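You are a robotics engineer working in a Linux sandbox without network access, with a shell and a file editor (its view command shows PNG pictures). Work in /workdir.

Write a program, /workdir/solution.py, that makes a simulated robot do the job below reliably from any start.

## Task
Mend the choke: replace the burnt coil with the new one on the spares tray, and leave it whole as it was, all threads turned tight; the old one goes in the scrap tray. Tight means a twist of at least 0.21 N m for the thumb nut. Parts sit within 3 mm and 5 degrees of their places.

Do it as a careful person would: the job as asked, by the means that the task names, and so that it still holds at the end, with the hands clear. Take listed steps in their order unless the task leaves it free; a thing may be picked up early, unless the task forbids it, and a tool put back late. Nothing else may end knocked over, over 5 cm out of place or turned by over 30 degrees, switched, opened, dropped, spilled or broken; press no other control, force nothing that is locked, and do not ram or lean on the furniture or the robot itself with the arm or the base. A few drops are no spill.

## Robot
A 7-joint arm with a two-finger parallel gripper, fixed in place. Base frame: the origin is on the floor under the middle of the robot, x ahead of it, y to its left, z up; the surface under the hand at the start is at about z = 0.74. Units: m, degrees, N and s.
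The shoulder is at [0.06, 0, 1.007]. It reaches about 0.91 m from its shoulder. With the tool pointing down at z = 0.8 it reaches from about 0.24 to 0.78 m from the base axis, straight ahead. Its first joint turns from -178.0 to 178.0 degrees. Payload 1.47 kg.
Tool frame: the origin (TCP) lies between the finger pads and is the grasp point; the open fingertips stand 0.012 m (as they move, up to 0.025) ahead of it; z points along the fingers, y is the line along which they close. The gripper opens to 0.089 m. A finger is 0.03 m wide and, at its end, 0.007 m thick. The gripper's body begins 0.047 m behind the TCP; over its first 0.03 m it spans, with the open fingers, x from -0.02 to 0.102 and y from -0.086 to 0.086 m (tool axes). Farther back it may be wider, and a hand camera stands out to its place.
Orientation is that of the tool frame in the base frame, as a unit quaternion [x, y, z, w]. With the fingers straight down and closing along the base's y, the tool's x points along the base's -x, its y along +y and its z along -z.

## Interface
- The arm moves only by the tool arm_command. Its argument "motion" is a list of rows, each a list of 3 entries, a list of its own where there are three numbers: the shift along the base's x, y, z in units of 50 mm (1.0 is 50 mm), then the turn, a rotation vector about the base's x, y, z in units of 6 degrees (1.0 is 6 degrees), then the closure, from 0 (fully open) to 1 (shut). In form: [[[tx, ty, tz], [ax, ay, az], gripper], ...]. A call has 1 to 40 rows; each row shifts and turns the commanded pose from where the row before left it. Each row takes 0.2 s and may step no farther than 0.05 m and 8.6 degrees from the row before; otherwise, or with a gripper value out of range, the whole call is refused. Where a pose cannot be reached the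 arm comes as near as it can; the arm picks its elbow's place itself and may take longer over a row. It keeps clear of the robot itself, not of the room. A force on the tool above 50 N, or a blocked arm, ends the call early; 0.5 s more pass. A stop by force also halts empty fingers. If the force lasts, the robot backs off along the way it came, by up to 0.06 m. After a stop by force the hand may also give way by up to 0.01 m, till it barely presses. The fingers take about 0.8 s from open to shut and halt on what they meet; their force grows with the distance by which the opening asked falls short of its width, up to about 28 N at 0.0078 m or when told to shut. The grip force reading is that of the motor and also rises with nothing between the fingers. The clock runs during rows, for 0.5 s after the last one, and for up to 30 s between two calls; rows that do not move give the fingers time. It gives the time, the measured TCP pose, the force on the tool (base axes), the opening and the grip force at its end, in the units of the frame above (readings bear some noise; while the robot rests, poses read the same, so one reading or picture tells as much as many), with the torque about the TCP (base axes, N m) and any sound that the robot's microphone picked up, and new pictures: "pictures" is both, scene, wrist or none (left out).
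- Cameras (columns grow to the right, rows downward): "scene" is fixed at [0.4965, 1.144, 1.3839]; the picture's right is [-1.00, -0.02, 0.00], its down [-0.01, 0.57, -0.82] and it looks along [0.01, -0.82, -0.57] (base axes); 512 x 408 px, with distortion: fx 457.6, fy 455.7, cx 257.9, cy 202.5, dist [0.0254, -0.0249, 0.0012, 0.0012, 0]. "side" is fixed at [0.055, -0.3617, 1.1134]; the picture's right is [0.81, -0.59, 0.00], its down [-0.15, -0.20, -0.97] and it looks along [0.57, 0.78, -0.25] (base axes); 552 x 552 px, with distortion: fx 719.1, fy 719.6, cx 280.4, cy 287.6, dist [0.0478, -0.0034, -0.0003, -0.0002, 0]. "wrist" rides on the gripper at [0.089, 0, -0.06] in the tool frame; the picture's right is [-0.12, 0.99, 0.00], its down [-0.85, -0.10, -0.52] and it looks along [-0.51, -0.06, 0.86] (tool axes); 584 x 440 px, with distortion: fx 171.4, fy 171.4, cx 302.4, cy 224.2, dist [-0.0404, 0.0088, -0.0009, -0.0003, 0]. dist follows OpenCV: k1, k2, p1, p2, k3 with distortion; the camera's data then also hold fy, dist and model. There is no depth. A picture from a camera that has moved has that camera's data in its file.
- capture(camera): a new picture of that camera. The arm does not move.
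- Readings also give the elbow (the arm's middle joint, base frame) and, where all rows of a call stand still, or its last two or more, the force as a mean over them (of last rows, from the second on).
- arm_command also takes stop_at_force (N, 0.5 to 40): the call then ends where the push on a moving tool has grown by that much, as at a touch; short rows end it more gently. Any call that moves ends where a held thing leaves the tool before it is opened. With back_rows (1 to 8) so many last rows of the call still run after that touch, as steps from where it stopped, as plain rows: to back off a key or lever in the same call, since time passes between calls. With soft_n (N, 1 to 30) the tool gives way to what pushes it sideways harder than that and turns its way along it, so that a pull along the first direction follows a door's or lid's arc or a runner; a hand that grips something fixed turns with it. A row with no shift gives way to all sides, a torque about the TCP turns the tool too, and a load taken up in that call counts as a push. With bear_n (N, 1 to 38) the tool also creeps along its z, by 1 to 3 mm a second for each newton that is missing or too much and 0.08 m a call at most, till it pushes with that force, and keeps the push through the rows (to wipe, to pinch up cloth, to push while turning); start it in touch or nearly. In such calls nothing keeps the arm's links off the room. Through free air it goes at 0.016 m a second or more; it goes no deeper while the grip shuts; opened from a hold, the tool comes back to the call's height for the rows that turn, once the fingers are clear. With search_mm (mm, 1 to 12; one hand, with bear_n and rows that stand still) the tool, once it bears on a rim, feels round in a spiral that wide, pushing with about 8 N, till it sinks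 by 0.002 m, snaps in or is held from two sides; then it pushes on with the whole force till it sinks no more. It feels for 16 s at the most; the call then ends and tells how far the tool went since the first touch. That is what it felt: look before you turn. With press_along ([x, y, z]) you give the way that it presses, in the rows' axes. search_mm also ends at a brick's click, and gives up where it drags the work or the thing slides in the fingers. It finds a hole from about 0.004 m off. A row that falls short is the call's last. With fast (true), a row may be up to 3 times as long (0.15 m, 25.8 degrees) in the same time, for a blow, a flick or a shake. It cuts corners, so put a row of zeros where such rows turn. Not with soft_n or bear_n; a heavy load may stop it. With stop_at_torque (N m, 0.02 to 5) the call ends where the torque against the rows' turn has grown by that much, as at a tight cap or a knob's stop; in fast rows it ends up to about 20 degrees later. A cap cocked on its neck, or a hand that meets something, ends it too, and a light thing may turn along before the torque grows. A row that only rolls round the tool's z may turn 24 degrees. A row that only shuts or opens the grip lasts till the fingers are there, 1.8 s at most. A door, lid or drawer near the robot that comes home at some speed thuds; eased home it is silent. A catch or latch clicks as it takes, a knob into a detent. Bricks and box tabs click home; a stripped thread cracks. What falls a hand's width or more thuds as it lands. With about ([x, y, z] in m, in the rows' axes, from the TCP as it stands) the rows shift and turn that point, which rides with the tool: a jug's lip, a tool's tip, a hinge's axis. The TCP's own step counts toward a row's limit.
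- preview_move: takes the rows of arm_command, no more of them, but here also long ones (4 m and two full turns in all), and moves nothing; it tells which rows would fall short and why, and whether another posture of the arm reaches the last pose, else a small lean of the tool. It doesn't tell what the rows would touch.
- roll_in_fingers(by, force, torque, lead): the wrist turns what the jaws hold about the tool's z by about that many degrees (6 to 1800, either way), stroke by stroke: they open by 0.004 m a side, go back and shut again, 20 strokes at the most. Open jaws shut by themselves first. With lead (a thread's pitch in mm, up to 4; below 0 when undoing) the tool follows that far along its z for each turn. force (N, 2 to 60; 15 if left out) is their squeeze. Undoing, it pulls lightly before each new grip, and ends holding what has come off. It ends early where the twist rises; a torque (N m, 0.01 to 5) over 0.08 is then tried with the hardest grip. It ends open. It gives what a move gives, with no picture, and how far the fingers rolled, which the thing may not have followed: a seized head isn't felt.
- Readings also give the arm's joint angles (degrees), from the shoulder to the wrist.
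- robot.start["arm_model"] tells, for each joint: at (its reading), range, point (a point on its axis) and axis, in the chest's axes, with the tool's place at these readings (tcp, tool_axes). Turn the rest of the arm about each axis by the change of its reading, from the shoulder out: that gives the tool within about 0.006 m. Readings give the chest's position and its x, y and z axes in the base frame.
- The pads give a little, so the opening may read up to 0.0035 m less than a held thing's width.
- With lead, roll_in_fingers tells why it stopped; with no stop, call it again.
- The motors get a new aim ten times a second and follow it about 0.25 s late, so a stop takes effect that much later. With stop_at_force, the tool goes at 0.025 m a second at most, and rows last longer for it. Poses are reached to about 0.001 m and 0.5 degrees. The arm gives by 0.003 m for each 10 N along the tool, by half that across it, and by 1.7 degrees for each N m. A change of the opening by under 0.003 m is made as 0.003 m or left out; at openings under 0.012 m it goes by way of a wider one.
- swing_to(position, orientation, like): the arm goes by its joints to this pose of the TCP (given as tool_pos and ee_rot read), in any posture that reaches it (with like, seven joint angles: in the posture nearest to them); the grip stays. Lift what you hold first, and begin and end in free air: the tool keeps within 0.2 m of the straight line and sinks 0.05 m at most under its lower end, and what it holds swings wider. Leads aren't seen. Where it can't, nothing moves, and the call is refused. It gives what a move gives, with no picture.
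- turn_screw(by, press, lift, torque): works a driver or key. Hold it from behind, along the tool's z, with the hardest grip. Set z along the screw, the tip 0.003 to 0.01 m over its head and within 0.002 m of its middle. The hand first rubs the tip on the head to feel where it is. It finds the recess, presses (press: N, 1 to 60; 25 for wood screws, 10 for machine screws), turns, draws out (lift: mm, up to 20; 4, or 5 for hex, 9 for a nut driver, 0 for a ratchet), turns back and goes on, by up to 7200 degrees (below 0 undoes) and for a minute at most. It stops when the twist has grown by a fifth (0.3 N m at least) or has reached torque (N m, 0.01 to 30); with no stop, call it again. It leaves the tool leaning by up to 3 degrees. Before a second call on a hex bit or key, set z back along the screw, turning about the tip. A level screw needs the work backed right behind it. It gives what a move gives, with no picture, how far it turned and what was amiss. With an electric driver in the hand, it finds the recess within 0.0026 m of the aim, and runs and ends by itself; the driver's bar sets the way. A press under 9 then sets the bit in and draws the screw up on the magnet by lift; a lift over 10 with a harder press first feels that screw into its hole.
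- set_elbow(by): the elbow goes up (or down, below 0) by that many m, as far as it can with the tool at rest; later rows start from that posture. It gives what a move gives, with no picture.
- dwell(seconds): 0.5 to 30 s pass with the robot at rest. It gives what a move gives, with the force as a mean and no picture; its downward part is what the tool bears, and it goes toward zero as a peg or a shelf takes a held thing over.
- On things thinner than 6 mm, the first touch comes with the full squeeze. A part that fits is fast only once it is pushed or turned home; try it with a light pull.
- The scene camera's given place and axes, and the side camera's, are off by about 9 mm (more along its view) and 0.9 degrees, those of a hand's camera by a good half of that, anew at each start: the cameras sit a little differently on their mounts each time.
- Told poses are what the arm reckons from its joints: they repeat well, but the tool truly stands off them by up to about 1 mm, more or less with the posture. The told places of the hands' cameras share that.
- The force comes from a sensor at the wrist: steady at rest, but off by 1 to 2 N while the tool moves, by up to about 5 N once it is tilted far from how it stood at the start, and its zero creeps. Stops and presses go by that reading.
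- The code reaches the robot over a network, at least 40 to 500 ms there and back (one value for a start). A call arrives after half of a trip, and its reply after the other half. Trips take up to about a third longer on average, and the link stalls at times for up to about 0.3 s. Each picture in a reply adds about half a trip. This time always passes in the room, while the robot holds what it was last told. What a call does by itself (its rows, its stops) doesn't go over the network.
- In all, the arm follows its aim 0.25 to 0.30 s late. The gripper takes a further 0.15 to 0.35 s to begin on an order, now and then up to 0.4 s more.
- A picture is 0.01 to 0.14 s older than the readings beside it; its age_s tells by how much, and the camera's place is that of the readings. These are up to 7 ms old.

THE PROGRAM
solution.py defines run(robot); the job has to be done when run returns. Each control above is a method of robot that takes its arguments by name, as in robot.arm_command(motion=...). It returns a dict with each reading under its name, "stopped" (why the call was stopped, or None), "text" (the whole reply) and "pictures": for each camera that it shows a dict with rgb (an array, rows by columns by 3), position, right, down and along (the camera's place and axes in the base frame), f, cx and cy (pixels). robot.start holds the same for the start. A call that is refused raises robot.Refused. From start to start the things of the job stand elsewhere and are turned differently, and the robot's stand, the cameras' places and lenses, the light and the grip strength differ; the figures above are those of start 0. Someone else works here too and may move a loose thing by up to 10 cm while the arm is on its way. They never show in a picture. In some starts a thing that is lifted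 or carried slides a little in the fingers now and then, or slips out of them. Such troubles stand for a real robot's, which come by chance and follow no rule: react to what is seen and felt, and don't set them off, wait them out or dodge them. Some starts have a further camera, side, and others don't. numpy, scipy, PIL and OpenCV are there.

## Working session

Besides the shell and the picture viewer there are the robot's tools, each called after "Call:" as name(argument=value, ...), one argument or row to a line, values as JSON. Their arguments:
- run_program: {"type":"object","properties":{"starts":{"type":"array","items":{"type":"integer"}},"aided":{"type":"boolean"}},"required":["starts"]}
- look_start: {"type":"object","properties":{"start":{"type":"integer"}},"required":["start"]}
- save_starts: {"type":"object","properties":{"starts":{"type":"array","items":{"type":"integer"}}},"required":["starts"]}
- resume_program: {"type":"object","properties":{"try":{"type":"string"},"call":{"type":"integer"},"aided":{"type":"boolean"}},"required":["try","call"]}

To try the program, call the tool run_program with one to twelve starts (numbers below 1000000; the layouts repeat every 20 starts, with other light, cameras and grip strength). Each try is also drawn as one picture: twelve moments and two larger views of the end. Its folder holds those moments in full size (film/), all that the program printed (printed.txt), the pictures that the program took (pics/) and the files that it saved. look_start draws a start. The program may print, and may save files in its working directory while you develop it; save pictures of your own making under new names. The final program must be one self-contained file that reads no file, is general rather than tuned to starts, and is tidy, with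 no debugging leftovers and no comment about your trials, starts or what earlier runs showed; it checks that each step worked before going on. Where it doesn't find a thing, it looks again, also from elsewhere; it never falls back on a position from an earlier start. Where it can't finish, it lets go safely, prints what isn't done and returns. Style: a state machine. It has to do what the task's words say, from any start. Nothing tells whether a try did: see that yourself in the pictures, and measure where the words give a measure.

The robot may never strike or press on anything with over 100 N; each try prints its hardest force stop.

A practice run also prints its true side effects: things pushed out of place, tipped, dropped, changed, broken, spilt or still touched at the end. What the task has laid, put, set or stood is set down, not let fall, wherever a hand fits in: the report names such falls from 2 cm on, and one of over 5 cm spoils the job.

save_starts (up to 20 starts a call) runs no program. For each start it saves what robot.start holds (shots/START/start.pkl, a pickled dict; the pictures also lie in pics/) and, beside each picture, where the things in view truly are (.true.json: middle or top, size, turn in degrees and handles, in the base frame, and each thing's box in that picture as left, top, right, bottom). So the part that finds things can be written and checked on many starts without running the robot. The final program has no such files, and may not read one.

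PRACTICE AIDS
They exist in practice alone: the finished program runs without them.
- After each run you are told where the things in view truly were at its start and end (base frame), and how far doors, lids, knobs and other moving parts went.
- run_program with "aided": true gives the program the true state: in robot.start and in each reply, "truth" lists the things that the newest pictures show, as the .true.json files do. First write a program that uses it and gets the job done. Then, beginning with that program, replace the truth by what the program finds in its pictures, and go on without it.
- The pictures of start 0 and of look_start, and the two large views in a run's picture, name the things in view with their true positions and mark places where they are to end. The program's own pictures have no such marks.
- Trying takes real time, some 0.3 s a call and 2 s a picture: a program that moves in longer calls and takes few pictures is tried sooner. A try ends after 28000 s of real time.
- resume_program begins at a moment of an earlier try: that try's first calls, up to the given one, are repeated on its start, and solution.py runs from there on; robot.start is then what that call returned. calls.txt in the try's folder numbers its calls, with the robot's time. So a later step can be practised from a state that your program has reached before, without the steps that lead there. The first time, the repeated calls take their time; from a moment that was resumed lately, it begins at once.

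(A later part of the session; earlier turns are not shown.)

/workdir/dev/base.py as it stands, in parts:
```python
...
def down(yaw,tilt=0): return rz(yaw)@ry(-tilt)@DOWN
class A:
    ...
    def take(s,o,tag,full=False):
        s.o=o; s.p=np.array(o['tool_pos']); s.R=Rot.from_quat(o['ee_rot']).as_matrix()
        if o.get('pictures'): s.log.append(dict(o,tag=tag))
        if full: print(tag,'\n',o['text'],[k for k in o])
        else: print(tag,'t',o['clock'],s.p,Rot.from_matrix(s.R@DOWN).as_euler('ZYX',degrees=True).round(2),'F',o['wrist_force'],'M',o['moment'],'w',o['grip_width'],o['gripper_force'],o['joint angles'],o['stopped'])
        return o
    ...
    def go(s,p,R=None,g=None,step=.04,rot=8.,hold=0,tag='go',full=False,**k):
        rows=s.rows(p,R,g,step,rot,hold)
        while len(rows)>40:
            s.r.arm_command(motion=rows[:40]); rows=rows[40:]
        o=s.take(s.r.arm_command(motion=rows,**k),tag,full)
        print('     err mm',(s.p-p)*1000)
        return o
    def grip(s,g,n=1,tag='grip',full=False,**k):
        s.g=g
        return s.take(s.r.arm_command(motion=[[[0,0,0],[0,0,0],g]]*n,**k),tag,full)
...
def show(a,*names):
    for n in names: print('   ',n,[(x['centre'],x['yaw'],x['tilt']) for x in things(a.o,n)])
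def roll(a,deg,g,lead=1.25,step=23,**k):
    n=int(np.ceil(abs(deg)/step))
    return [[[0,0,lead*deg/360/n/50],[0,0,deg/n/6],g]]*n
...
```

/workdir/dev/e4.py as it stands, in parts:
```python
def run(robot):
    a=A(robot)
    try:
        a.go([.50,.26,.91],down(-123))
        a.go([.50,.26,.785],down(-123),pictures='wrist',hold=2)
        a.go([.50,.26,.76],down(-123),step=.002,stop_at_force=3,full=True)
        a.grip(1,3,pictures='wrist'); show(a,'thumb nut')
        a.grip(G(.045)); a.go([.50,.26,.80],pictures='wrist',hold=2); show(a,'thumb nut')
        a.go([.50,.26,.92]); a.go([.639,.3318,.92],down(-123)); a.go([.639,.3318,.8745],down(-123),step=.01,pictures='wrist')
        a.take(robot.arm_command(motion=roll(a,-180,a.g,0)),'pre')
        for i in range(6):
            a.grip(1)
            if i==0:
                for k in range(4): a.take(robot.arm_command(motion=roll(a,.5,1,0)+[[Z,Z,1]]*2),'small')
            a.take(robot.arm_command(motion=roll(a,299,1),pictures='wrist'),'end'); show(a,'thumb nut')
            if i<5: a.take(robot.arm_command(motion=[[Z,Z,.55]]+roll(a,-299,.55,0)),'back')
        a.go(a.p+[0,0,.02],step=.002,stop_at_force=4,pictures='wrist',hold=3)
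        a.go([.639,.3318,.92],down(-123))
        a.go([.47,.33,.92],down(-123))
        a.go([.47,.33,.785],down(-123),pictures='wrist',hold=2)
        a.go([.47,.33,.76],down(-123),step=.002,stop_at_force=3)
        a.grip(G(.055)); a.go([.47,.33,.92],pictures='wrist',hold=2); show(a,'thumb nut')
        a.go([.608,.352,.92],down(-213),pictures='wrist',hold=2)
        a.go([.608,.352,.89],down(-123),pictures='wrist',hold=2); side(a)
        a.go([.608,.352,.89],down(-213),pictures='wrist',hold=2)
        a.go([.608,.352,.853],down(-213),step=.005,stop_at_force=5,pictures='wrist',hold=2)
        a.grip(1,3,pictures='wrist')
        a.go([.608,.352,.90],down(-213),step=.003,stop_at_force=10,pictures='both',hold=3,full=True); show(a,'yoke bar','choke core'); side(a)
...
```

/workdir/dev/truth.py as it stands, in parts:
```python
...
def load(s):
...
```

Call:
resume_program(
  try="004_start0",
  call=59,
  aided=true,
)

```text
start 0: the program ran to its end; ended at 250 s after 64 calls; force stops 2, the hardest at 77 N; side effects: none; picture: runs/005_start0/film.png
truly, at the start (base frame, m): choke core middle [0.608, 0.352, 0.799], turned -33.0 degrees; coil middle [0.577, 0.372, 0.797], turned -33.0 degrees; coil middle [0.493, 0.652, 0.77], turned 68.0 degrees; yoke bar middle [0.608, 0.352, 0.836], turned -33.0 degrees; thumb nut middle [0.577, 0.372, 0.854], turned -33.0 degrees; thumb nut middle [0.639, 0.332, 0.854], turned -33.0 degrees; burnt coil middle [0.639, 0.331, 0.797], turned -33.0 degrees; scrap tray top [0.566, 0.101, 0.744], turned -90.0 degrees; scrap tray middle [0.566, 0.101, 0.753], turned -90.0 degrees
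truly, at the end (base frame, m): choke core middle [0.503, 0.468, 0.799], turned -33.0 degrees; coil middle [0.472, 0.488, 0.797], turned -33.0 degrees; coil middle [0.493, 0.652, 0.77], turned 68.0 degrees; yoke bar middle [0.504, 0.468, 0.836], turned -33.0 degrees; thumb nut middle [0.501, 0.261, 0.748], turned -48.0 degrees; thumb nut middle [0.534, 0.448, 0.86], turned -98.0 degrees; burnt coil middle [0.534, 0.448, 0.797], turned -33.0 degrees; scrap tray top [0.566, 0.101, 0.744], turned -90.0 degrees; leaflet middle [0.91, 0.314, 0.873], turned -106.0 degrees; scrap tray middle [0.566, 0.101, 0.753], turned -90.0 degrees; spares tray middle [0.513, 0.649, 0.746], turned -75.0 degrees
   0.66  -0.19] F [1.1, 0.2, -19.5] M [0.2, 0.32, 0.01] w 0.0272 27.8 [82.3, 56.3, -58.7, 75.6, 47.3, 73.2, 55.8] stopped in row 3: the force on the tool changed by as much as was asked; the commanded pose now lies on the row's line, as far along as the tool got
     err mm [ 6.9 -4.9 99.6]
grip t 227.6 [0.5071 0.4656 0.8554] [147.12   0.26  -0.32] F [0.3, 0.0, 0.3] M [0.0, 0.06, 0.0] w 0.088 0.0 [81.9, 56.1, -58.3, 75.3, 47.3, 73.3, 55.8] None
go t 228.9 [0.5061 0.4688 0.8193] [146.08   3.21  -2.06] F [-8.1, -9.8, 29.1] M [-0.2, -0.76, -0.44] w 0.088 0.1 [84.3, 58.4, -57.2, 79.5, 48.3, 65.7, 56.7] None
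     err mm [ 6.1 -1.2 19.3]
    yoke bar [([0.504, 0.468, 0.836], -33.0, 0)]
go t 230.3 [0.4947 0.4708 0.8999] [147.11   1.14  -0.58] F [0.1, 0.1, 0.2] M [0.0, 0.03, -0.02] w 0.088 0.0 [84.2, 52.3, -60.2, 74.6, 44.0, 76.4, 58.3] None
     err mm [ -5.3   0.8 -20.1]
go t 233.7 [0.6075 0.3526 0.8901] [-122.87    0.1     0.05] F [0.0, 0.2, 0.0] M [-0.03, 0.02, -0.01] w 0.088 0.0 [60.3, 48.5, -44.8, 71.1, 33.4, 73.1, -40.9] None
     err mm [-0.5  0.6  0.1]
go t 237.3 [0.6391 0.332  0.8895] [147.26   0.25   0.05] F [0.1, 0.4, 0.1] M [-0.06, 0.04, -0.01] w 0.088 0.1 [59.2, 57.4, -56.4, 63.0, 45.1, 80.1, 43.1] None
     err mm [ 0.1  0.2 -0.5]
go t 240.9 [0.6387 0.3318 0.8245] [146.76  -0.18  -0.19] F [0.1, 0.2, 0.2] M [-0.02, 0.02, -0.01] w 0.088 0.1 [60.2, 61.4, -54.8, 67.8, 48.8, 73.3, 41.2] None
     err mm [-0.3  0.  -0.5]
grip t 243.4 [0.6387 0.3317 0.8246] [146.76  -0.18  -0.19] F [0.3, 0.4, 0.2] M [-0.04, 0.05, -0.01] w 0.0 21.2 [60.2, 61.4, -54.8, 67.8, 48.8, 73.2, 41.2] None
go 
 clock: 250.1
tool_pos: [0.6389, 0.3318, 0.9301]
ee_rot: [0.958, -0.286, 0.0, 0.002]
wrist_force: [0.1, 0.1, 0.2]
mean force: [0.11, 0.24, 0.13]
moment: [-0.01, 0.03, -0.02]
grip_width: 0.0
gripper_force: 21.5
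joint angles: [57.3, 56.1, -57.7, 57.5, 44.5, 85.8, 44.9]
elbow: [0.2369, 0.1939, 1.1471]
joints allow a turn about the tool's z of: [130.0, -230.0]
chest position: [-0.0, -0.0001, 1.007]
chest axes: [[1.0, 0.0, 0.0], [0.0, 1.0, 0.0], [0.0, 0.0, 1.0]]
stops so far: 2, the hardest at 77 N ['stopped', 'text', 'clock', 'tool_pos', 'ee_rot', 'wrist_force', 'mean force', 'moment', 'grip_width', 'gripper_force', 'joint angles', 'elbow', "joints allow a turn about the tool's z of", 'chest position', 'chest axes', 'stops so far', 'truth', 'pictures']
     err mm [-0.1  0.   0.1]
    burnt coil [([0.534, 0.448, 0.797], -33.0, 2)]
    choke core [([0.503, 0.468, 0.799], -33.0, 0)]
```

```bash
cd /workdir; grep -v -e "err mm" -e chest -e elbow -e "^back" runs/005_start0/printed.txt | sed 's/\[[^][]*,[^][]*,[^][]*,[^][]*,[^][]*\]//' | cut -c1-170 | grep -v -e "^joint" -e "^ee_rot" -e "^tool_pos" -e clock; python3 -c "
import pickle,cv2,numpy as np
L=pickle.load(open('runs/005_start0/log.pkl','rb'))
ims=[o['pictures']['wrist']['rgb'][60:380,130:470,::-1] for o in L if 'wrist' in o['pictures']]
print(len(ims))
ims=ims[1:4]+ims[-17:]
cv2.imwrite('view/a.png',np.vstack([np.hstack(ims[i*5:i*5+5]) for i in range(4)]))
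ims=[cv2.resize(o['pictures']['side']['rgb'][200:420,200:400,::-1],None,fx=2.4,fy=2.4,interpolation=cv2.INTER_CUBIC) for o in L if 'side' in o['pictures']][-8:]
ims=(ims+ims)[:8]
cv2.imwrite('view/b.png',np.vstack([np.hstack(ims[i*4:i*4+4]) for i in range(2)]))
"
```

```text
start t 112.2 [0.5785 0.3717 0.9009] [-3.21 -0.68  0.13] F [0.4, 0.0, -0.5] M [0.0, 0.07, -0.01] w 0.0283 27.5  None
go t 115.8 [0.5002 0.2602 0.9098] [-123.13   -0.09   -0.31] F [0.2, -0.1, -0.7] M [0.01, 0.05, -0.01] w 0.0283 27.6  None
go t 117.6 [0.5    0.2608 0.7838] [-122.87    0.04    0.41] F [0.2, 0.1, -0.6] M [-0.02, 0.04, -0.01] w 0.0283 28.1  None
go 
wrist_force: [0.1, 0.1, -0.1]
moment: [-0.03, 0.0, -0.01]
grip_width: 0.0283
gripper_force: 27.8
grip t 121.4 [0.5003 0.2603 0.7694] [-122.87    0.04    0.41] F [0.1, 0.0, -0.2] M [-0.02, 0.03, -0.01] w 0.0283 28.4  None
    thumb nut [([0.501, 0.262, 0.748], -48.0, 0), ([0.639, 0.332, 0.854], -33.0, 0)]
grip t 122.6 [0.5004 0.2603 0.7694] [-122.87   -0.26   -0.01] F [0.1, 0.3, 0.2] M [-0.04, 0.01, -0.02] w 0.0445 0.1  None
go t 123.8 [0.5004 0.26   0.7994] [-122.87    0.      0.  ] F [0.2, 0.3, 0.2] M [-0.04, 0.04, -0.01] w 0.0445 0.1  None
    thumb nut [([0.501, 0.261, 0.748], -48.0, 0), ([0.639, 0.332, 0.854], -33.0, 0)]
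go t 125.2 [0.499  0.26   0.9208] [-122.77    0.      0.  ] F [-0.2, 0.6, 0.4] M [-0.06, -0.01, -0.02] w 0.0445 0.0  None
go t 126.6 [0.6396 0.3321 0.9199] [-123.28   -0.2    -0.11] F [0.0, 0.1, 0.2] M [-0.01, 0.01, -0.01] w 0.0449 0.1  None
go t 128.2 [0.6391 0.3311 0.8741] [-122.87    0.1     0.05] F [0.0, 0.3, -0.1] M [-0.04, 0.02, 0.0] w 0.0445 0.0  None
pre t 130.4 [0.6394 0.3318 0.8751] [57.13  0.15  0.21] F [0.2, 1.2, 0.6] M [-0.13, 0.03, 0.0] w 0.0449 0.0  None
grip t 131.8 [0.6391 0.3311 0.8741] [56.97  0.25  0.26] F [1.4, 0.4, 0.1] M [0.08, 0.18, 0.01] w 0.0293 27.6  None
small t 133.0 [0.6391 0.3311 0.8741] [57.39  0.3   0.17] F [-0.7, 0.0, 1.3] M [0.0, 0.18, -0.01] w 0.0293 27.6  None
small t 134.2 [0.6391 0.3311 0.874 ] [57.9   0.3   0.17] F [1.2, 0.4, 0.0] M [0.03, 0.03, -0.09] w 0.0293 28.3  None
small t 135.4 [0.6391 0.3311 0.874 ] [58.31  0.3   0.17] F [-1.2, 0.2, 0.9] M [-0.09, 0.05, 0.0] w 0.0293 28.2  None
small t 136.6 [0.639  0.3311 0.874 ] [58.98  0.3   0.17] F [-0.8, 0.5, 0.1] M [-0.16, -0.19, -0.06] w 0.0293 27.7  None
end t 139.8 [0.6393 0.3305 0.8748] [-1.83  0.23 -0.  ] F [-0.8, -2.1, -0.9] M [-0.01, 0.01, -0.03] w 0.0293 28.1  None
    thumb nut [([0.501, 0.261, 0.748], -48.0, 0), ([0.639, 0.332, 0.855], -92.0, 0)]
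grip t 145.4 [0.6394 0.3316 0.8756] [59.08  0.36  0.07] F [0.0, 0.5, 0.3] M [-0.03, 0.06, -0.01] w 0.0289 27.7  None
end t 148.6 [0.6395 0.3307 0.8765] [-1.83  0.11 -0.  ] F [2.6, -0.2, -2.4] M [-0.02, -0.04, 0.0] w 0.0289 27.7  None
    thumb nut [([0.501, 0.261, 0.748], -48.0, 0), ([0.639, 0.332, 0.856], -153.0, 0)]
grip t 153.6 [0.6391 0.3315 0.8766] [59.23  0.26  0.01] F [-1.0, 0.7, -0.1] M [-0.02, 0.02, -0.02] w 0.0283 27.7  None
end t 156.8 [0.6397 0.3306 0.8775] [-1.72  0.23 -0.12] F [2.2, -0.2, -2.2] M [-0.01, -0.02, -0.04] w 0.0279 28.1  None
    thumb nut [([0.501, 0.261, 0.748], -48.0, 0), ([0.639, 0.332, 0.857], 144.0, 0)]
grip t 162.0 [0.6388 0.3309 0.8781] [58.98  0.31 -0.09] F [-0.6, 0.5, 0.2] M [-0.03, 0.03, -0.02] w 0.0293 27.9  None
end t 166.0 [0.6387 0.3308 0.8789] [-1.95  0.34 -0.12] F [0.7, 0.3, -2.9] M [-0.01, 0.0, 0.02] w 0.0293 27.8  None
    thumb nut [([0.501, 0.261, 0.748], -48.0, 0), ([0.639, 0.332, 0.858], 83.0, 0)]
grip t 172.1 [0.639  0.3311 0.8806] [58.92  0.26  0.01] F [-0.4, 0.6, 1.8] M [-0.06, 0.04, -0.01] w 0.0293 27.7  None
end t 175.3 [0.6388 0.3305 0.8812] [-1.83  0.34 -0.01] F [0.1, 0.3, 0.4] M [-0.05, -0.01, -0.01] w 0.0293 27.8  None
    thumb nut [([0.501, 0.261, 0.748], -48.0, 0), ([0.639, 0.332, 0.859], 22.0, 0)]
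grip t 180.6 [0.6388 0.331  0.8807] [59.18  0.21 -0.14] F [0.1, 0.2, 0.2] M [-0.03, -0.01, -0.02] w 0.0279 27.9  None
end t 183.7 [0.6392 0.3307 0.8814] [-1.72  0.23 -0.12] F [-0.5, -1.3, -0.8] M [-0.04, -0.03, 0.03] w 0.0279 28.1  None
    thumb nut [([0.501, 0.261, 0.748], -48.0, 0), ([0.639, 0.332, 0.86], -39.0, 0)]
go t 184.9 [0.6392 0.3307 0.8814] [-1.83  0.23 -0.23] F [-0.5, -0.7, -0.5] M [-0.07, 0.04, 0.02] w 0.0279 27.8  stopped in row 3: the force on the tool changed by as much
go t 187.9 [0.6395 0.332  0.9054] [-76.03   0.32   0.04] F [-0.2, 0.2, 0.0] M [-0.02, -0.03, 0.0] w 0.0 19.8  stopped in row 10: the held thing left the tool; the command
go t 189.8 [0.4703 0.33   0.9199] [-123.03    0.15    0.21] F [-0.1, 0.4, 0.0] M [-0.04, -0.01, -0.01] w 0.0 20.3  None
go t 191.6 [0.4697 0.3302 0.7845] [-122.77   -0.3    -0.16] F [0.2, 0.2, 0.2] M [-0.02, 0.03, -0.02] w 0.0 20.3  None
go t 194.8 [0.4704 0.3301 0.7643] [-123.03   -0.1    -0.05] F [-0.2, 0.0, 0.7] M [-0.03, 0.02, 0.0] w 0.0 19.9  stopped in row 13: the force on the tool changed by as muc
grip t 196.3 [0.47   0.3299 0.7642] [-123.03   -0.15   -0.21] F [-0.1, 0.1, 0.1] M [-0.02, -0.01, 0.0] w 0.0556 0.1  None
go t 198.1 [0.4695 0.3302 0.9203] [-123.03   -0.15   -0.21] F [0.1, 0.2, 0.0] M [-0.02, 0.02, 0.0] w 0.0556 0.0  None
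    thumb nut [([0.501, 0.261, 0.748], -48.0, 0), ([0.64, 0.332, 0.86], -100.0, 0)]
go t 201.6 [0.608  0.3518 0.9198] [147.12   0.16   0.55] F [0.1, 0.0, 0.1] M [0.01, 0.02, -0.01] w 0.0556 0.1  None
go t 205.0 [0.6076 0.3515 0.8898] [-123.28    0.12   -0.46] F [0.1, 0.4, 0.1] M [-0.04, 0.03, 0.0] w 0.0556 0.0  None
go t 208.5 [0.6077 0.3521 0.8899] [147.12   0.     0.  ] F [0.1, 0.0, 0.1] M [0.01, 0.02, -0.01] w 0.0556 0.1  None
go t 211.2 [0.6079 0.3512 0.8532] [147.12   0.     0.  ] F [0.1, 0.2, 0.3] M [-0.02, 0.04, 0.0] w 0.0556 0.1  None
grip t 213.0 [0.6079 0.3512 0.8534] [147.12   0.     0.  ] F [0.1, 0.4, 0.2] M [-0.13, -0.06, -0.02] w 0.0272 27.9  None
go 
wrist_force: [0.4, 0.1, -3.4]
moment: [-0.03, -0.02, -0.01]
grip_width: 0.0272
gripper_force: 27.7
    yoke bar [([0.608, 0.352, 0.842], -33.0, 0)]
    choke core [([0.609, 0.352, 0.799], -33.0, 0)]
go t 216.3 [0.6066 0.3518 0.9234] [146.53  -0.65   1.03] F [0.6, 0.2, -30.3] M [0.03, 0.08, 0.0] w 0.0272 27.9  None
go t 218.4 [0.4977 0.4722 0.929 ] [147.37   0.14   0.08] F [-0.1, 1.4, -30.6] M [0.05, 0.06, 0.0] w 0.0272 27.3  None
    yoke bar [([0.498, 0.473, 0.902], -33.0, 5)]
go t 219.9 [0.5051 0.4657 0.86  ] [147.22   1.    -0.65] F [-7.1, -5.3, -7.4] M [-0.22, 0.23, 0.04] w 0.0272 27.6  stopped in row 4: the force on the tool passed its limi
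go t 225.6 [0.5069 0.4651 0.8546] [147.12   0.66  -0.19] F [1.1, 0.2, -19.5] M [0.2, 0.32, 0.01] w 0.0272 27.8  stopped in row 3: the force on the tool changed by as much
grip t 227.6 [0.5071 0.4656 0.8554] [147.12   0.26  -0.32] F [0.3, 0.0, 0.3] M [0.0, 0.06, 0.0] w 0.088 0.0  None
go t 228.9 [0.5061 0.4688 0.8193] [146.08   3.21  -2.06] F [-8.1, -9.8, 29.1] M [-0.2, -0.76, -0.44] w 0.088 0.1  None
    yoke bar [([0.504, 0.468, 0.836], -33.0, 0)]
go t 230.3 [0.4947 0.4708 0.8999] [147.11   1.14  -0.58] F [0.1, 0.1, 0.2] M [0.0, 0.03, -0.02] w 0.088 0.0  None
go t 233.7 [0.6075 0.3526 0.8901] [-122.87    0.1     0.05] F [0.0, 0.2, 0.0] M [-0.03, 0.02, -0.01] w 0.088 0.0  None
go t 237.3 [0.6391 0.332  0.8895] [147.26   0.25   0.05] F [0.1, 0.4, 0.1] M [-0.06, 0.04, -0.01] w 0.088 0.1  None
go t 240.9 [0.6387 0.3318 0.8245] [146.76  -0.18  -0.19] F [0.1, 0.2, 0.2] M [-0.02, 0.02, -0.01] w 0.088 0.1  None
grip t 243.4 [0.6387 0.3317 0.8246] [146.76  -0.18  -0.19] F [0.3, 0.4, 0.2] M [-0.04, 0.05, -0.01] w 0.0 21.2  None
go 
wrist_force: [0.1, 0.1, 0.2]
mean force: [0.11, 0.24, 0.13]
moment: [-0.01, 0.03, -0.02]
grip_width: 0.0
gripper_force: 21.5
    burnt coil [([0.534, 0.448, 0.797], -33.0, 2)]
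    choke core [([0.503, 0.468, 0.799], -33.0, 0)]
27
```

View /workdir/view/a.png

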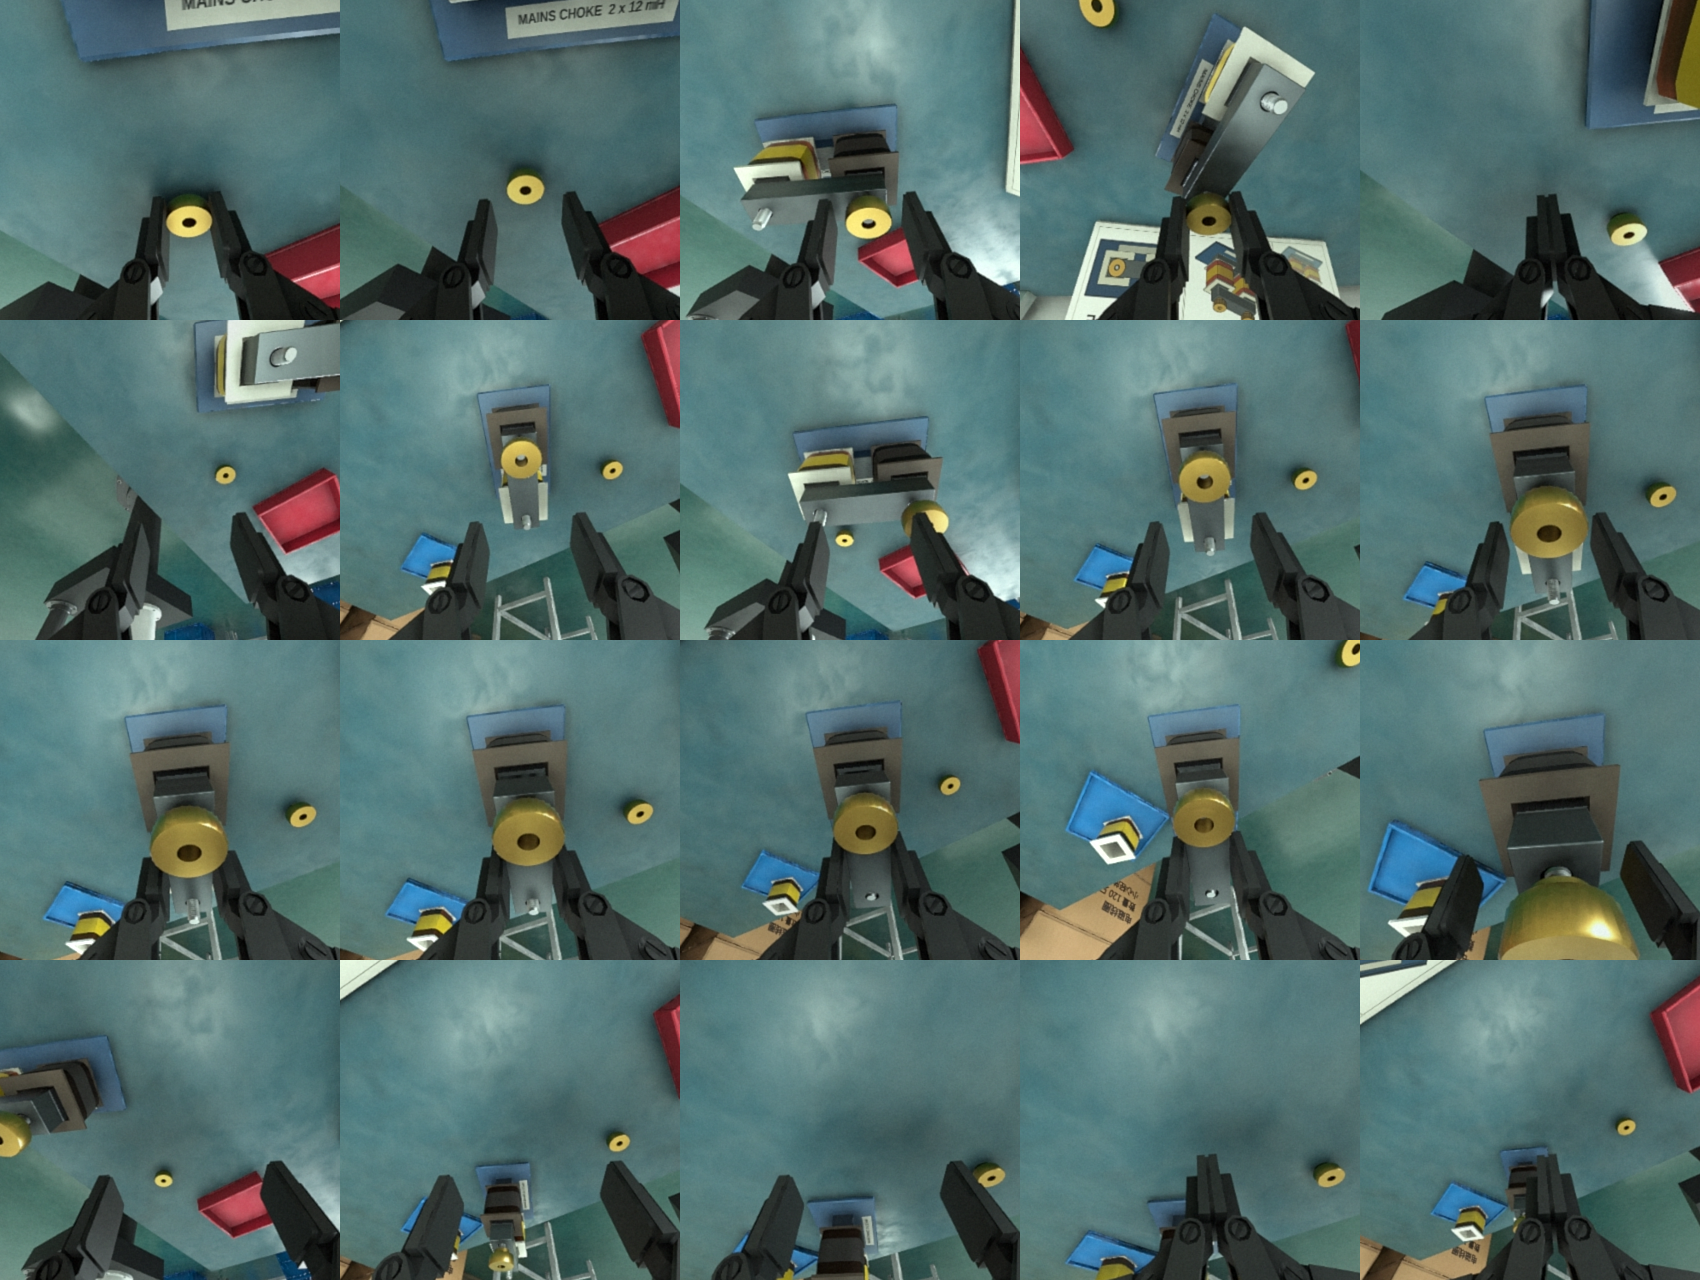

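View /workdir/view/b.png

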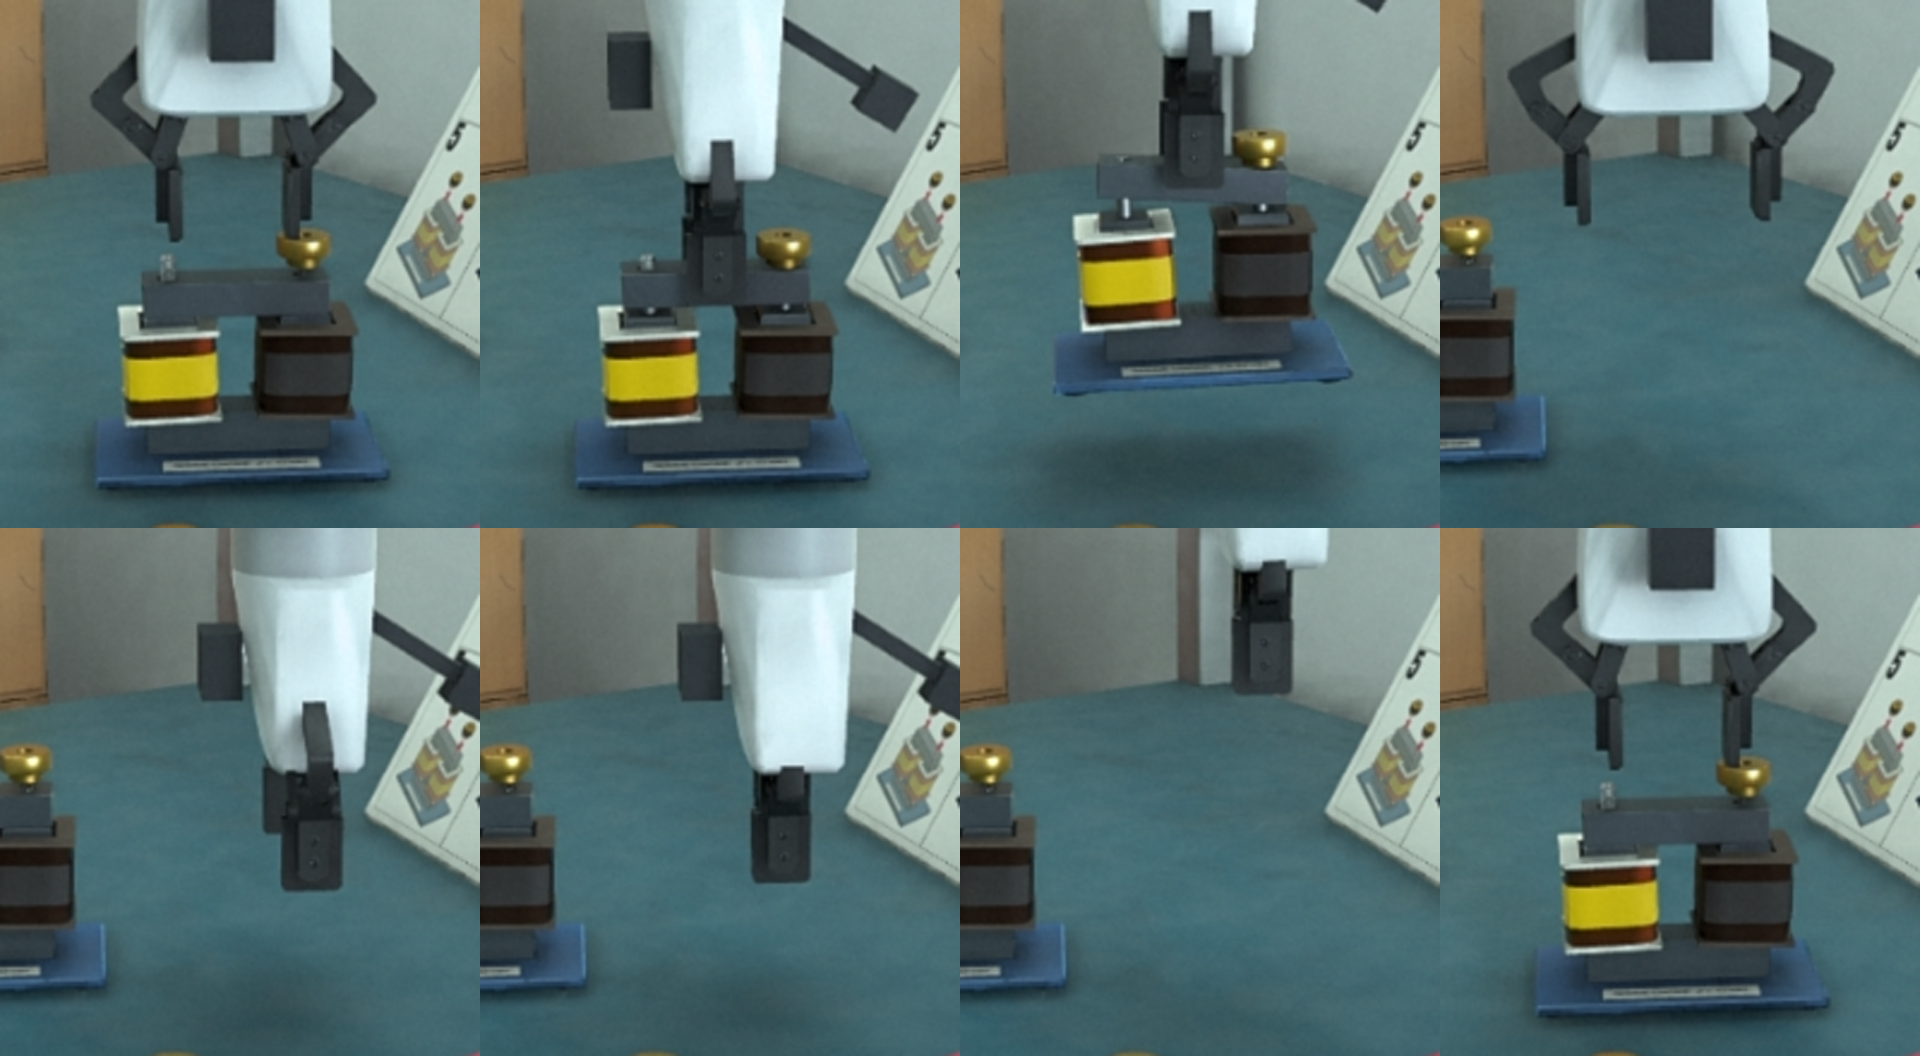

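```bash
cd /workdir; grep -n -e " 18[0-9]\." runs/005_start0/calls.txt; python3 - <<'E'
s=open('/workdir/dev/e4.py').read()
i=s.index("        a.go([.50,.26,.91]"); j=s.index("        a.go([.639,.3318,.92],down(-123))\n        a.go([.47")
s=s[:i]+'''        for i in range(6):
            a.take(robot.arm_command(motion=[[Z,Z,.55]]+roll(a,-90,.55,0)),'back')
            a.grip(1)
            a.take(robot.arm_command(motion=roll(a,90,1),pictures='wrist'),'end'); show(a,'thumb nut')
            p=a.p.copy()
            o=a.go(a.p+[0,0,.02],step=.002,stop_at_force=5,pictures='wrist',hold=3)
            if not o['stopped']: break
            a.go(p)
        else: return
'''+s[j:]
open('/workdir/dev/e4.py','w').write(s)
E
cat dev/base.py dev/e4.py > solution.py
cat > dev/pr.sh <<'E'
grep -v -e "err mm" -e chest -e elbow -e "^back" $1/printed.txt | sed 's/\[[^][]*,[^][]*,[^][]*,[^][]*,[^][]*\]//' | cut -c1-${2:-170} | grep -v -e "^joint" -e "^ee_rot" -e "^tool_pos" -e clock -e "^wrist_f" -e "^moment" -e "^grip_w" -e "^gripper_f"
E
```

```text
89:89 180.6 s arm_command
90:90 183.7 s arm_command
91:91 184.9 s arm_command
92:92 187.9 s arm_command
93:93 189.8 s arm_command
```

Call:
resume_program(
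  try="005_start0",
  call=91,
  aided=true,
)

```text
start 0: the program ran to its end; ended at 257 s after 35 calls; force stops 0; side effects: ck burnt is still touched; picture: runs/006_start0/film.png
truly, at the start (base frame, m): choke core middle [0.608, 0.352, 0.799], turned -33.0 degrees; coil middle [0.577, 0.372, 0.797], turned -33.0 degrees; coil middle [0.493, 0.652, 0.77], turned 68.0 degrees; yoke bar middle [0.608, 0.352, 0.836], turned -33.0 degrees; thumb nut middle [0.577, 0.372, 0.854], turned -33.0 degrees; thumb nut middle [0.639, 0.332, 0.854], turned -33.0 degrees; burnt coil middle [0.639, 0.331, 0.797], turned -33.0 degrees; scrap tray top [0.566, 0.101, 0.744], turned -90.0 degrees; scrap tray middle [0.566, 0.101, 0.753], turned -90.0 degrees
truly, at the end (base frame, m): choke core middle [0.608, 0.352, 0.799], turned -33.0 degrees; coil middle [0.577, 0.372, 0.797], turned -33.0 degrees; coil middle [0.493, 0.652, 0.77], turned 68.0 degrees; yoke bar middle [0.501, 0.471, 0.75], turned -33.0 degrees; thumb nut middle [0.501, 0.261, 0.748], turned -48.0 degrees; thumb nut middle [0.47, 0.331, 0.748], turned -70.0 degrees; burnt coil middle [0.639, 0.333, 0.902], turned -32.0 degrees; scrap tray top [0.566, 0.101, 0.744], turned -90.0 degrees; leaflet middle [0.91, 0.314, 0.873], turned -106.0 degrees; scrap tray middle [0.566, 0.101, 0.753], turned -90.0 degrees; spares tray middle [0.513, 0.649, 0.746], turned -75.0 degrees
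o t 233.5 [0.5005 0.4698 0.7673] [147.23   0.08  -0.14] F [0.1, 0.5, -2.6] M [-0.07, -0.01, 0.0] w 0.0272 27.9 [83.6, 65.6, -58.7, 77.6, 57.0, 67.8, 52.3] stopped in row 10: the force on the tool changed by as much as was asked; the commanded pose now lies on the row's line, as far along as the tool got
     err mm [ 0.5 -0.2 12.3]
grip t 235.2 [0.5    0.4701 0.7678] [146.76   0.08  -0.14] F [0.1, 0.4, 0.3] M [-0.06, 0.03, -0.01] w 0.0884 0.0 [83.7, 65.5, -58.6, 77.8, 57.0, 67.7, 52.8] None
go t 236.4 [0.4999 0.4696 0.7999] [146.76   0.08  -0.14] F [0.1, 0.4, 0.0] M [-0.05, 0.03, -0.01] w 0.0884 0.1 [84.2, 62.5, -60.0, 77.6, 54.6, 70.1, 53.6] None
     err mm [-0.1 -0.4 -0.1]
    yoke bar [([0.501, 0.471, 0.75], -33.0, 0)]
go t 237.9 [0.5    0.4693 0.9189] [146.75   0.19  -0.18] F [0.1, 0.4, 0.1] M [-0.05, 0.04, 0.0] w 0.0884 0.0 [83.3, 54.6, -65.0, 70.3, 48.2, 82.3, 57.2] None
     err mm [ 0.  -0.7 -1.1]
go t 241.3 [0.6076 0.3531 0.8909] [-122.77    0.      0.  ] F [0.0, 0.3, 0.1] M [-0.05, 0.02, 0.0] w 0.0884 0.0 [62.7, 50.9, -50.3, 70.2, 38.1, 75.4, -43.0] None
     err mm [-0.4  1.1  0.9]
go t 244.8 [0.6392 0.3306 0.8892] [147.01   0.14   0.08] F [0.2, 0.4, -0.1] M [-0.05, 0.03, -0.01] w 0.0884 0.1 [60.5, 59.7, -61.2, 62.5, 49.6, 82.2, 41.8] None
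     err mm [ 0.2 -1.2 -0.8]
go t 248.4 [0.6392 0.3315 0.8259] [147.01  -0.28  -0.15] F [0.2, 0.3, 0.1] M [-0.03, 0.03, 0.0] w 0.0884 0.1 [61.1, 62.9, -57.7, 67.3, 51.6, 74.8, 40.0] None
     err mm [ 0.2 -0.3  0.9]
grip t 250.5 [0.639  0.3309 0.8259] [146.76  -0.25  -0.04] F [-0.8, -2.0, 0.3] M [-0.03, 0.08, -0.03] w 0.0524 28.0 [61.0, 62.9, -57.8, 67.1, 51.5, 75.2, 40.3] None
go 
 clock: 257.3
tool_pos: [0.6392, 0.3325, 0.9311]
ee_rot: [0.96, -0.281, -0.001, 0.002]
wrist_force: [0.4, 0.1, -4.0]
mean force: [0.18, 0.2, -3.92]
moment: [-0.01, 0.08, -0.01]
grip_width: 0.0524
gripper_force: 28.2
joint angles: [57.7, 57.6, -60.7, 56.3, 47.3, 87.6, 43.8]
elbow: [0.238, 0.196, 1.142]
joints allow a turn about the tool's z of: [130.0, -230.0]
chest position: [0.0, 0.0002, 1.0069]
chest axes: [[1.0, 0.0, -0.0001], [0.0, 1.0, 0.0], [0.0001, 0.0, 1.0]] ['stopped', 'text', 'clock', 'tool_pos', 'ee_rot', 'wrist_force', 'mean force', 'moment', 'grip_width', 'gripper_force', 'joint angles', 'elbow', "joints allow a turn about the tool's z of", 'chest position', 'chest axes', 'truth', 'pictures']
     err mm [0.2 0.7 1.1]
    burnt coil [([0.639, 0.333, 0.902], -32.0, 1)]
    choke core [([0.608, 0.352, 0.799], -33.0, 0)]
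```

```bash
cd /workdir; sh dev/pr.sh runs/006_start0 150; python3 -c "
import pickle,cv2,numpy as np
L=pickle.load(open('runs/006_start0/log.pkl','rb'))
ims=[o['pictures']['wrist']['rgb'][60:380,130:470,::-1] for o in L if 'wrist' in o['pictures']]
print(len(ims))
ims=ims[-15:]
cv2.imwrite('view/a.png',np.vstack([np.hstack(ims[i*5:i*5+5]) for i in range(3)]))
ims=[cv2.resize(o['pictures']['side']['rgb'][200:420,200:400,::-1],None,fx=2.4,fy=2.4,interpolation=cv2.INTER_CUBIC) for o in L if 'side' in o['pictures']][-6:]
cv2.imwrite('view/b.png',np.vstack([np.hstack(ims[i*3:i*3+3]) for i in range(2)]))
"
```

```text
start t 184.9 [0.6392 0.3307 0.8814] [-1.83  0.23 -0.23] F [-0.5, -0.7, -0.5] M [-0.07, 0.04, 0.02] w 0.0279 27.5  stopped in row 3: the force on the 
grip t 188.6 [0.6385 0.331  0.8817] [-91.94   0.09   0.24] F [-2.2, 0.1, 0.5] M [-0.03, 0.09, 0.0] w 0.0296 28.1  None
end t 189.9 [0.6386 0.3307 0.8819] [-1.72  0.46 -0.01] F [-3.3, 0.0, 0.7] M [0.01, 0.08, -0.01] w 0.0296 27.8  None
    thumb nut [([0.501, 0.261, 0.748], -48.0, 0), ([0.639, 0.332, 0.86], 51.0, 0)]
go t 193.4 [0.6394 0.3309 0.9016] [-1.95  0.46 -0.01] F [0.1, 0.1, -0.7] M [-0.01, 0.02, 0.01] w 0.0296 27.9  None
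go t 197.2 [0.639  0.3321 0.9212] [-123.03   -0.11    0.2 ] F [-0.3, 0.2, -0.8] M [-0.03, -0.02, -0.01] w 0.0296 27.8  None
go t 199.0 [0.4693 0.3305 0.9194] [-123.03   -0.11    0.2 ] F [0.2, 0.1, -0.6] M [-0.01, 0.03, 0.0] w 0.0296 27.6  None
go t 200.8 [0.4707 0.3296 0.7852] [-122.87   -0.15   -0.21] F [0.0, 0.3, -0.5] M [-0.04, 0.01, -0.01] w 0.0296 27.5  None
go t 203.4 [0.4702 0.3307 0.77  ] [-122.87   -0.2    -0.11] F [0.4, 0.2, 0.3] M [-0.01, 0.0, 0.0] w 0.0296 28.1  stopped in row 10: the force on the t
grip t 204.8 [0.4702 0.3307 0.77  ] [-122.87   -0.2    -0.11] F [0.0, 0.2, 0.3] M [-0.02, 0.02, 0.0] w 0.0543 0.1  None
go t 206.6 [0.4698 0.3288 0.9201] [-123.03    0.05   -0.1 ] F [-0.1, 0.2, 0.0] M [-0.02, 0.0, 0.0] w 0.0543 0.0  None
    thumb nut [([0.501, 0.261, 0.748], -48.0, 0), ([0.47, 0.331, 0.748], -70.0, 0)]
go t 210.0 [0.6076 0.3519 0.9197] [146.9    0.21   0.3 ] F [0.1, 0.2, 0.1] M [-0.03, 0.02, 0.0] w 0.0543 0.1  None
go t 213.4 [0.6074 0.352  0.8903] [-122.87   -0.3    -0.16] F [0.1, 0.2, 0.3] M [-0.03, 0.04, -0.01] w 0.0543 0.1  None
go t 216.9 [0.6079 0.352  0.89  ] [146.9    0.11  -0.03] F [0.1, 0.2, 0.0] M [-0.01, 0.02, 0.0] w 0.0543 0.0  None
go t 219.6 [0.6077 0.3521 0.8536] [146.9    0.11  -0.03] F [0.1, 0.3, 0.2] M [-0.03, 0.02, 0.0] w 0.0543 0.1  None
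grip t 221.4 [0.6076 0.3519 0.8536] [146.9    0.11  -0.03] F [-0.7, -0.8, 0.1] M [0.02, 0.11, 0.0] w 0.0272 28.1  None
go 
mean force: [0.14, 0.29, -3.59]
    yoke bar [([0.609, 0.352, 0.882], -33.0, 0)]
    choke core [([0.608, 0.352, 0.799], -33.0, 0)]
go t 227.2 [0.6085 0.3521 0.9302] [146.76  -0.01   0.36] F [0.1, 0.2, -3.8] M [-0.02, 0.02, -0.02] w 0.0272 28.4  None
go t 229.3 [0.4997 0.4707 0.93  ] [147.12  -0.22   0.06] F [0.2, 0.0, -3.7] M [-0.02, 0.04, -0.01] w 0.0272 28.0  None
    yoke bar [([0.5, 0.471, 0.913], -33.0, 0)]
go t 230.9 [0.4995 0.4695 0.7795] [147.23   0.08  -0.14] F [-0.1, 0.3, -3.6] M [-0.03, 0.0, -0.01] w 0.0272 27.9  None
go t 233.5 [0.5005 0.4698 0.7673] [147.23   0.08  -0.14] F [0.1, 0.5, -2.6] M [-0.07, -0.01, 0.0] w 0.0272 27.9  stopped in row 10: the force on the t
grip t 235.2 [0.5    0.4701 0.7678] [146.76   0.08  -0.14] F [0.1, 0.4, 0.3] M [-0.06, 0.03, -0.01] w 0.0884 0.0  None
go t 236.4 [0.4999 0.4696 0.7999] [146.76   0.08  -0.14] F [0.1, 0.4, 0.0] M [-0.05, 0.03, -0.01] w 0.0884 0.1  None
    yoke bar [([0.501, 0.471, 0.75], -33.0, 0)]
go t 237.9 [0.5    0.4693 0.9189] [146.75   0.19  -0.18] F [0.1, 0.4, 0.1] M [-0.05, 0.04, 0.0] w 0.0884 0.0  None
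go t 241.3 [0.6076 0.3531 0.8909] [-122.77    0.      0.  ] F [0.0, 0.3, 0.1] M [-0.05, 0.02, 0.0] w 0.0884 0.0  None
go t 244.8 [0.6392 0.3306 0.8892] [147.01   0.14   0.08] F [0.2, 0.4, -0.1] M [-0.05, 0.03, -0.01] w 0.0884 0.1  None
go t 248.4 [0.6392 0.3315 0.8259] [147.01  -0.28  -0.15] F [0.2, 0.3, 0.1] M [-0.03, 0.03, 0.0] w 0.0884 0.1  None
grip t 250.5 [0.639  0.3309 0.8259] [146.76  -0.25  -0.04] F [-0.8, -2.0, 0.3] M [-0.03, 0.08, -0.03] w 0.0524 28.0  None
go 
mean force: [0.18, 0.2, -3.92]
    burnt coil [([0.639, 0.333, 0.902], -32.0, 1)]
    choke core [([0.608, 0.352, 0.799], -33.0, 0)]
19
```

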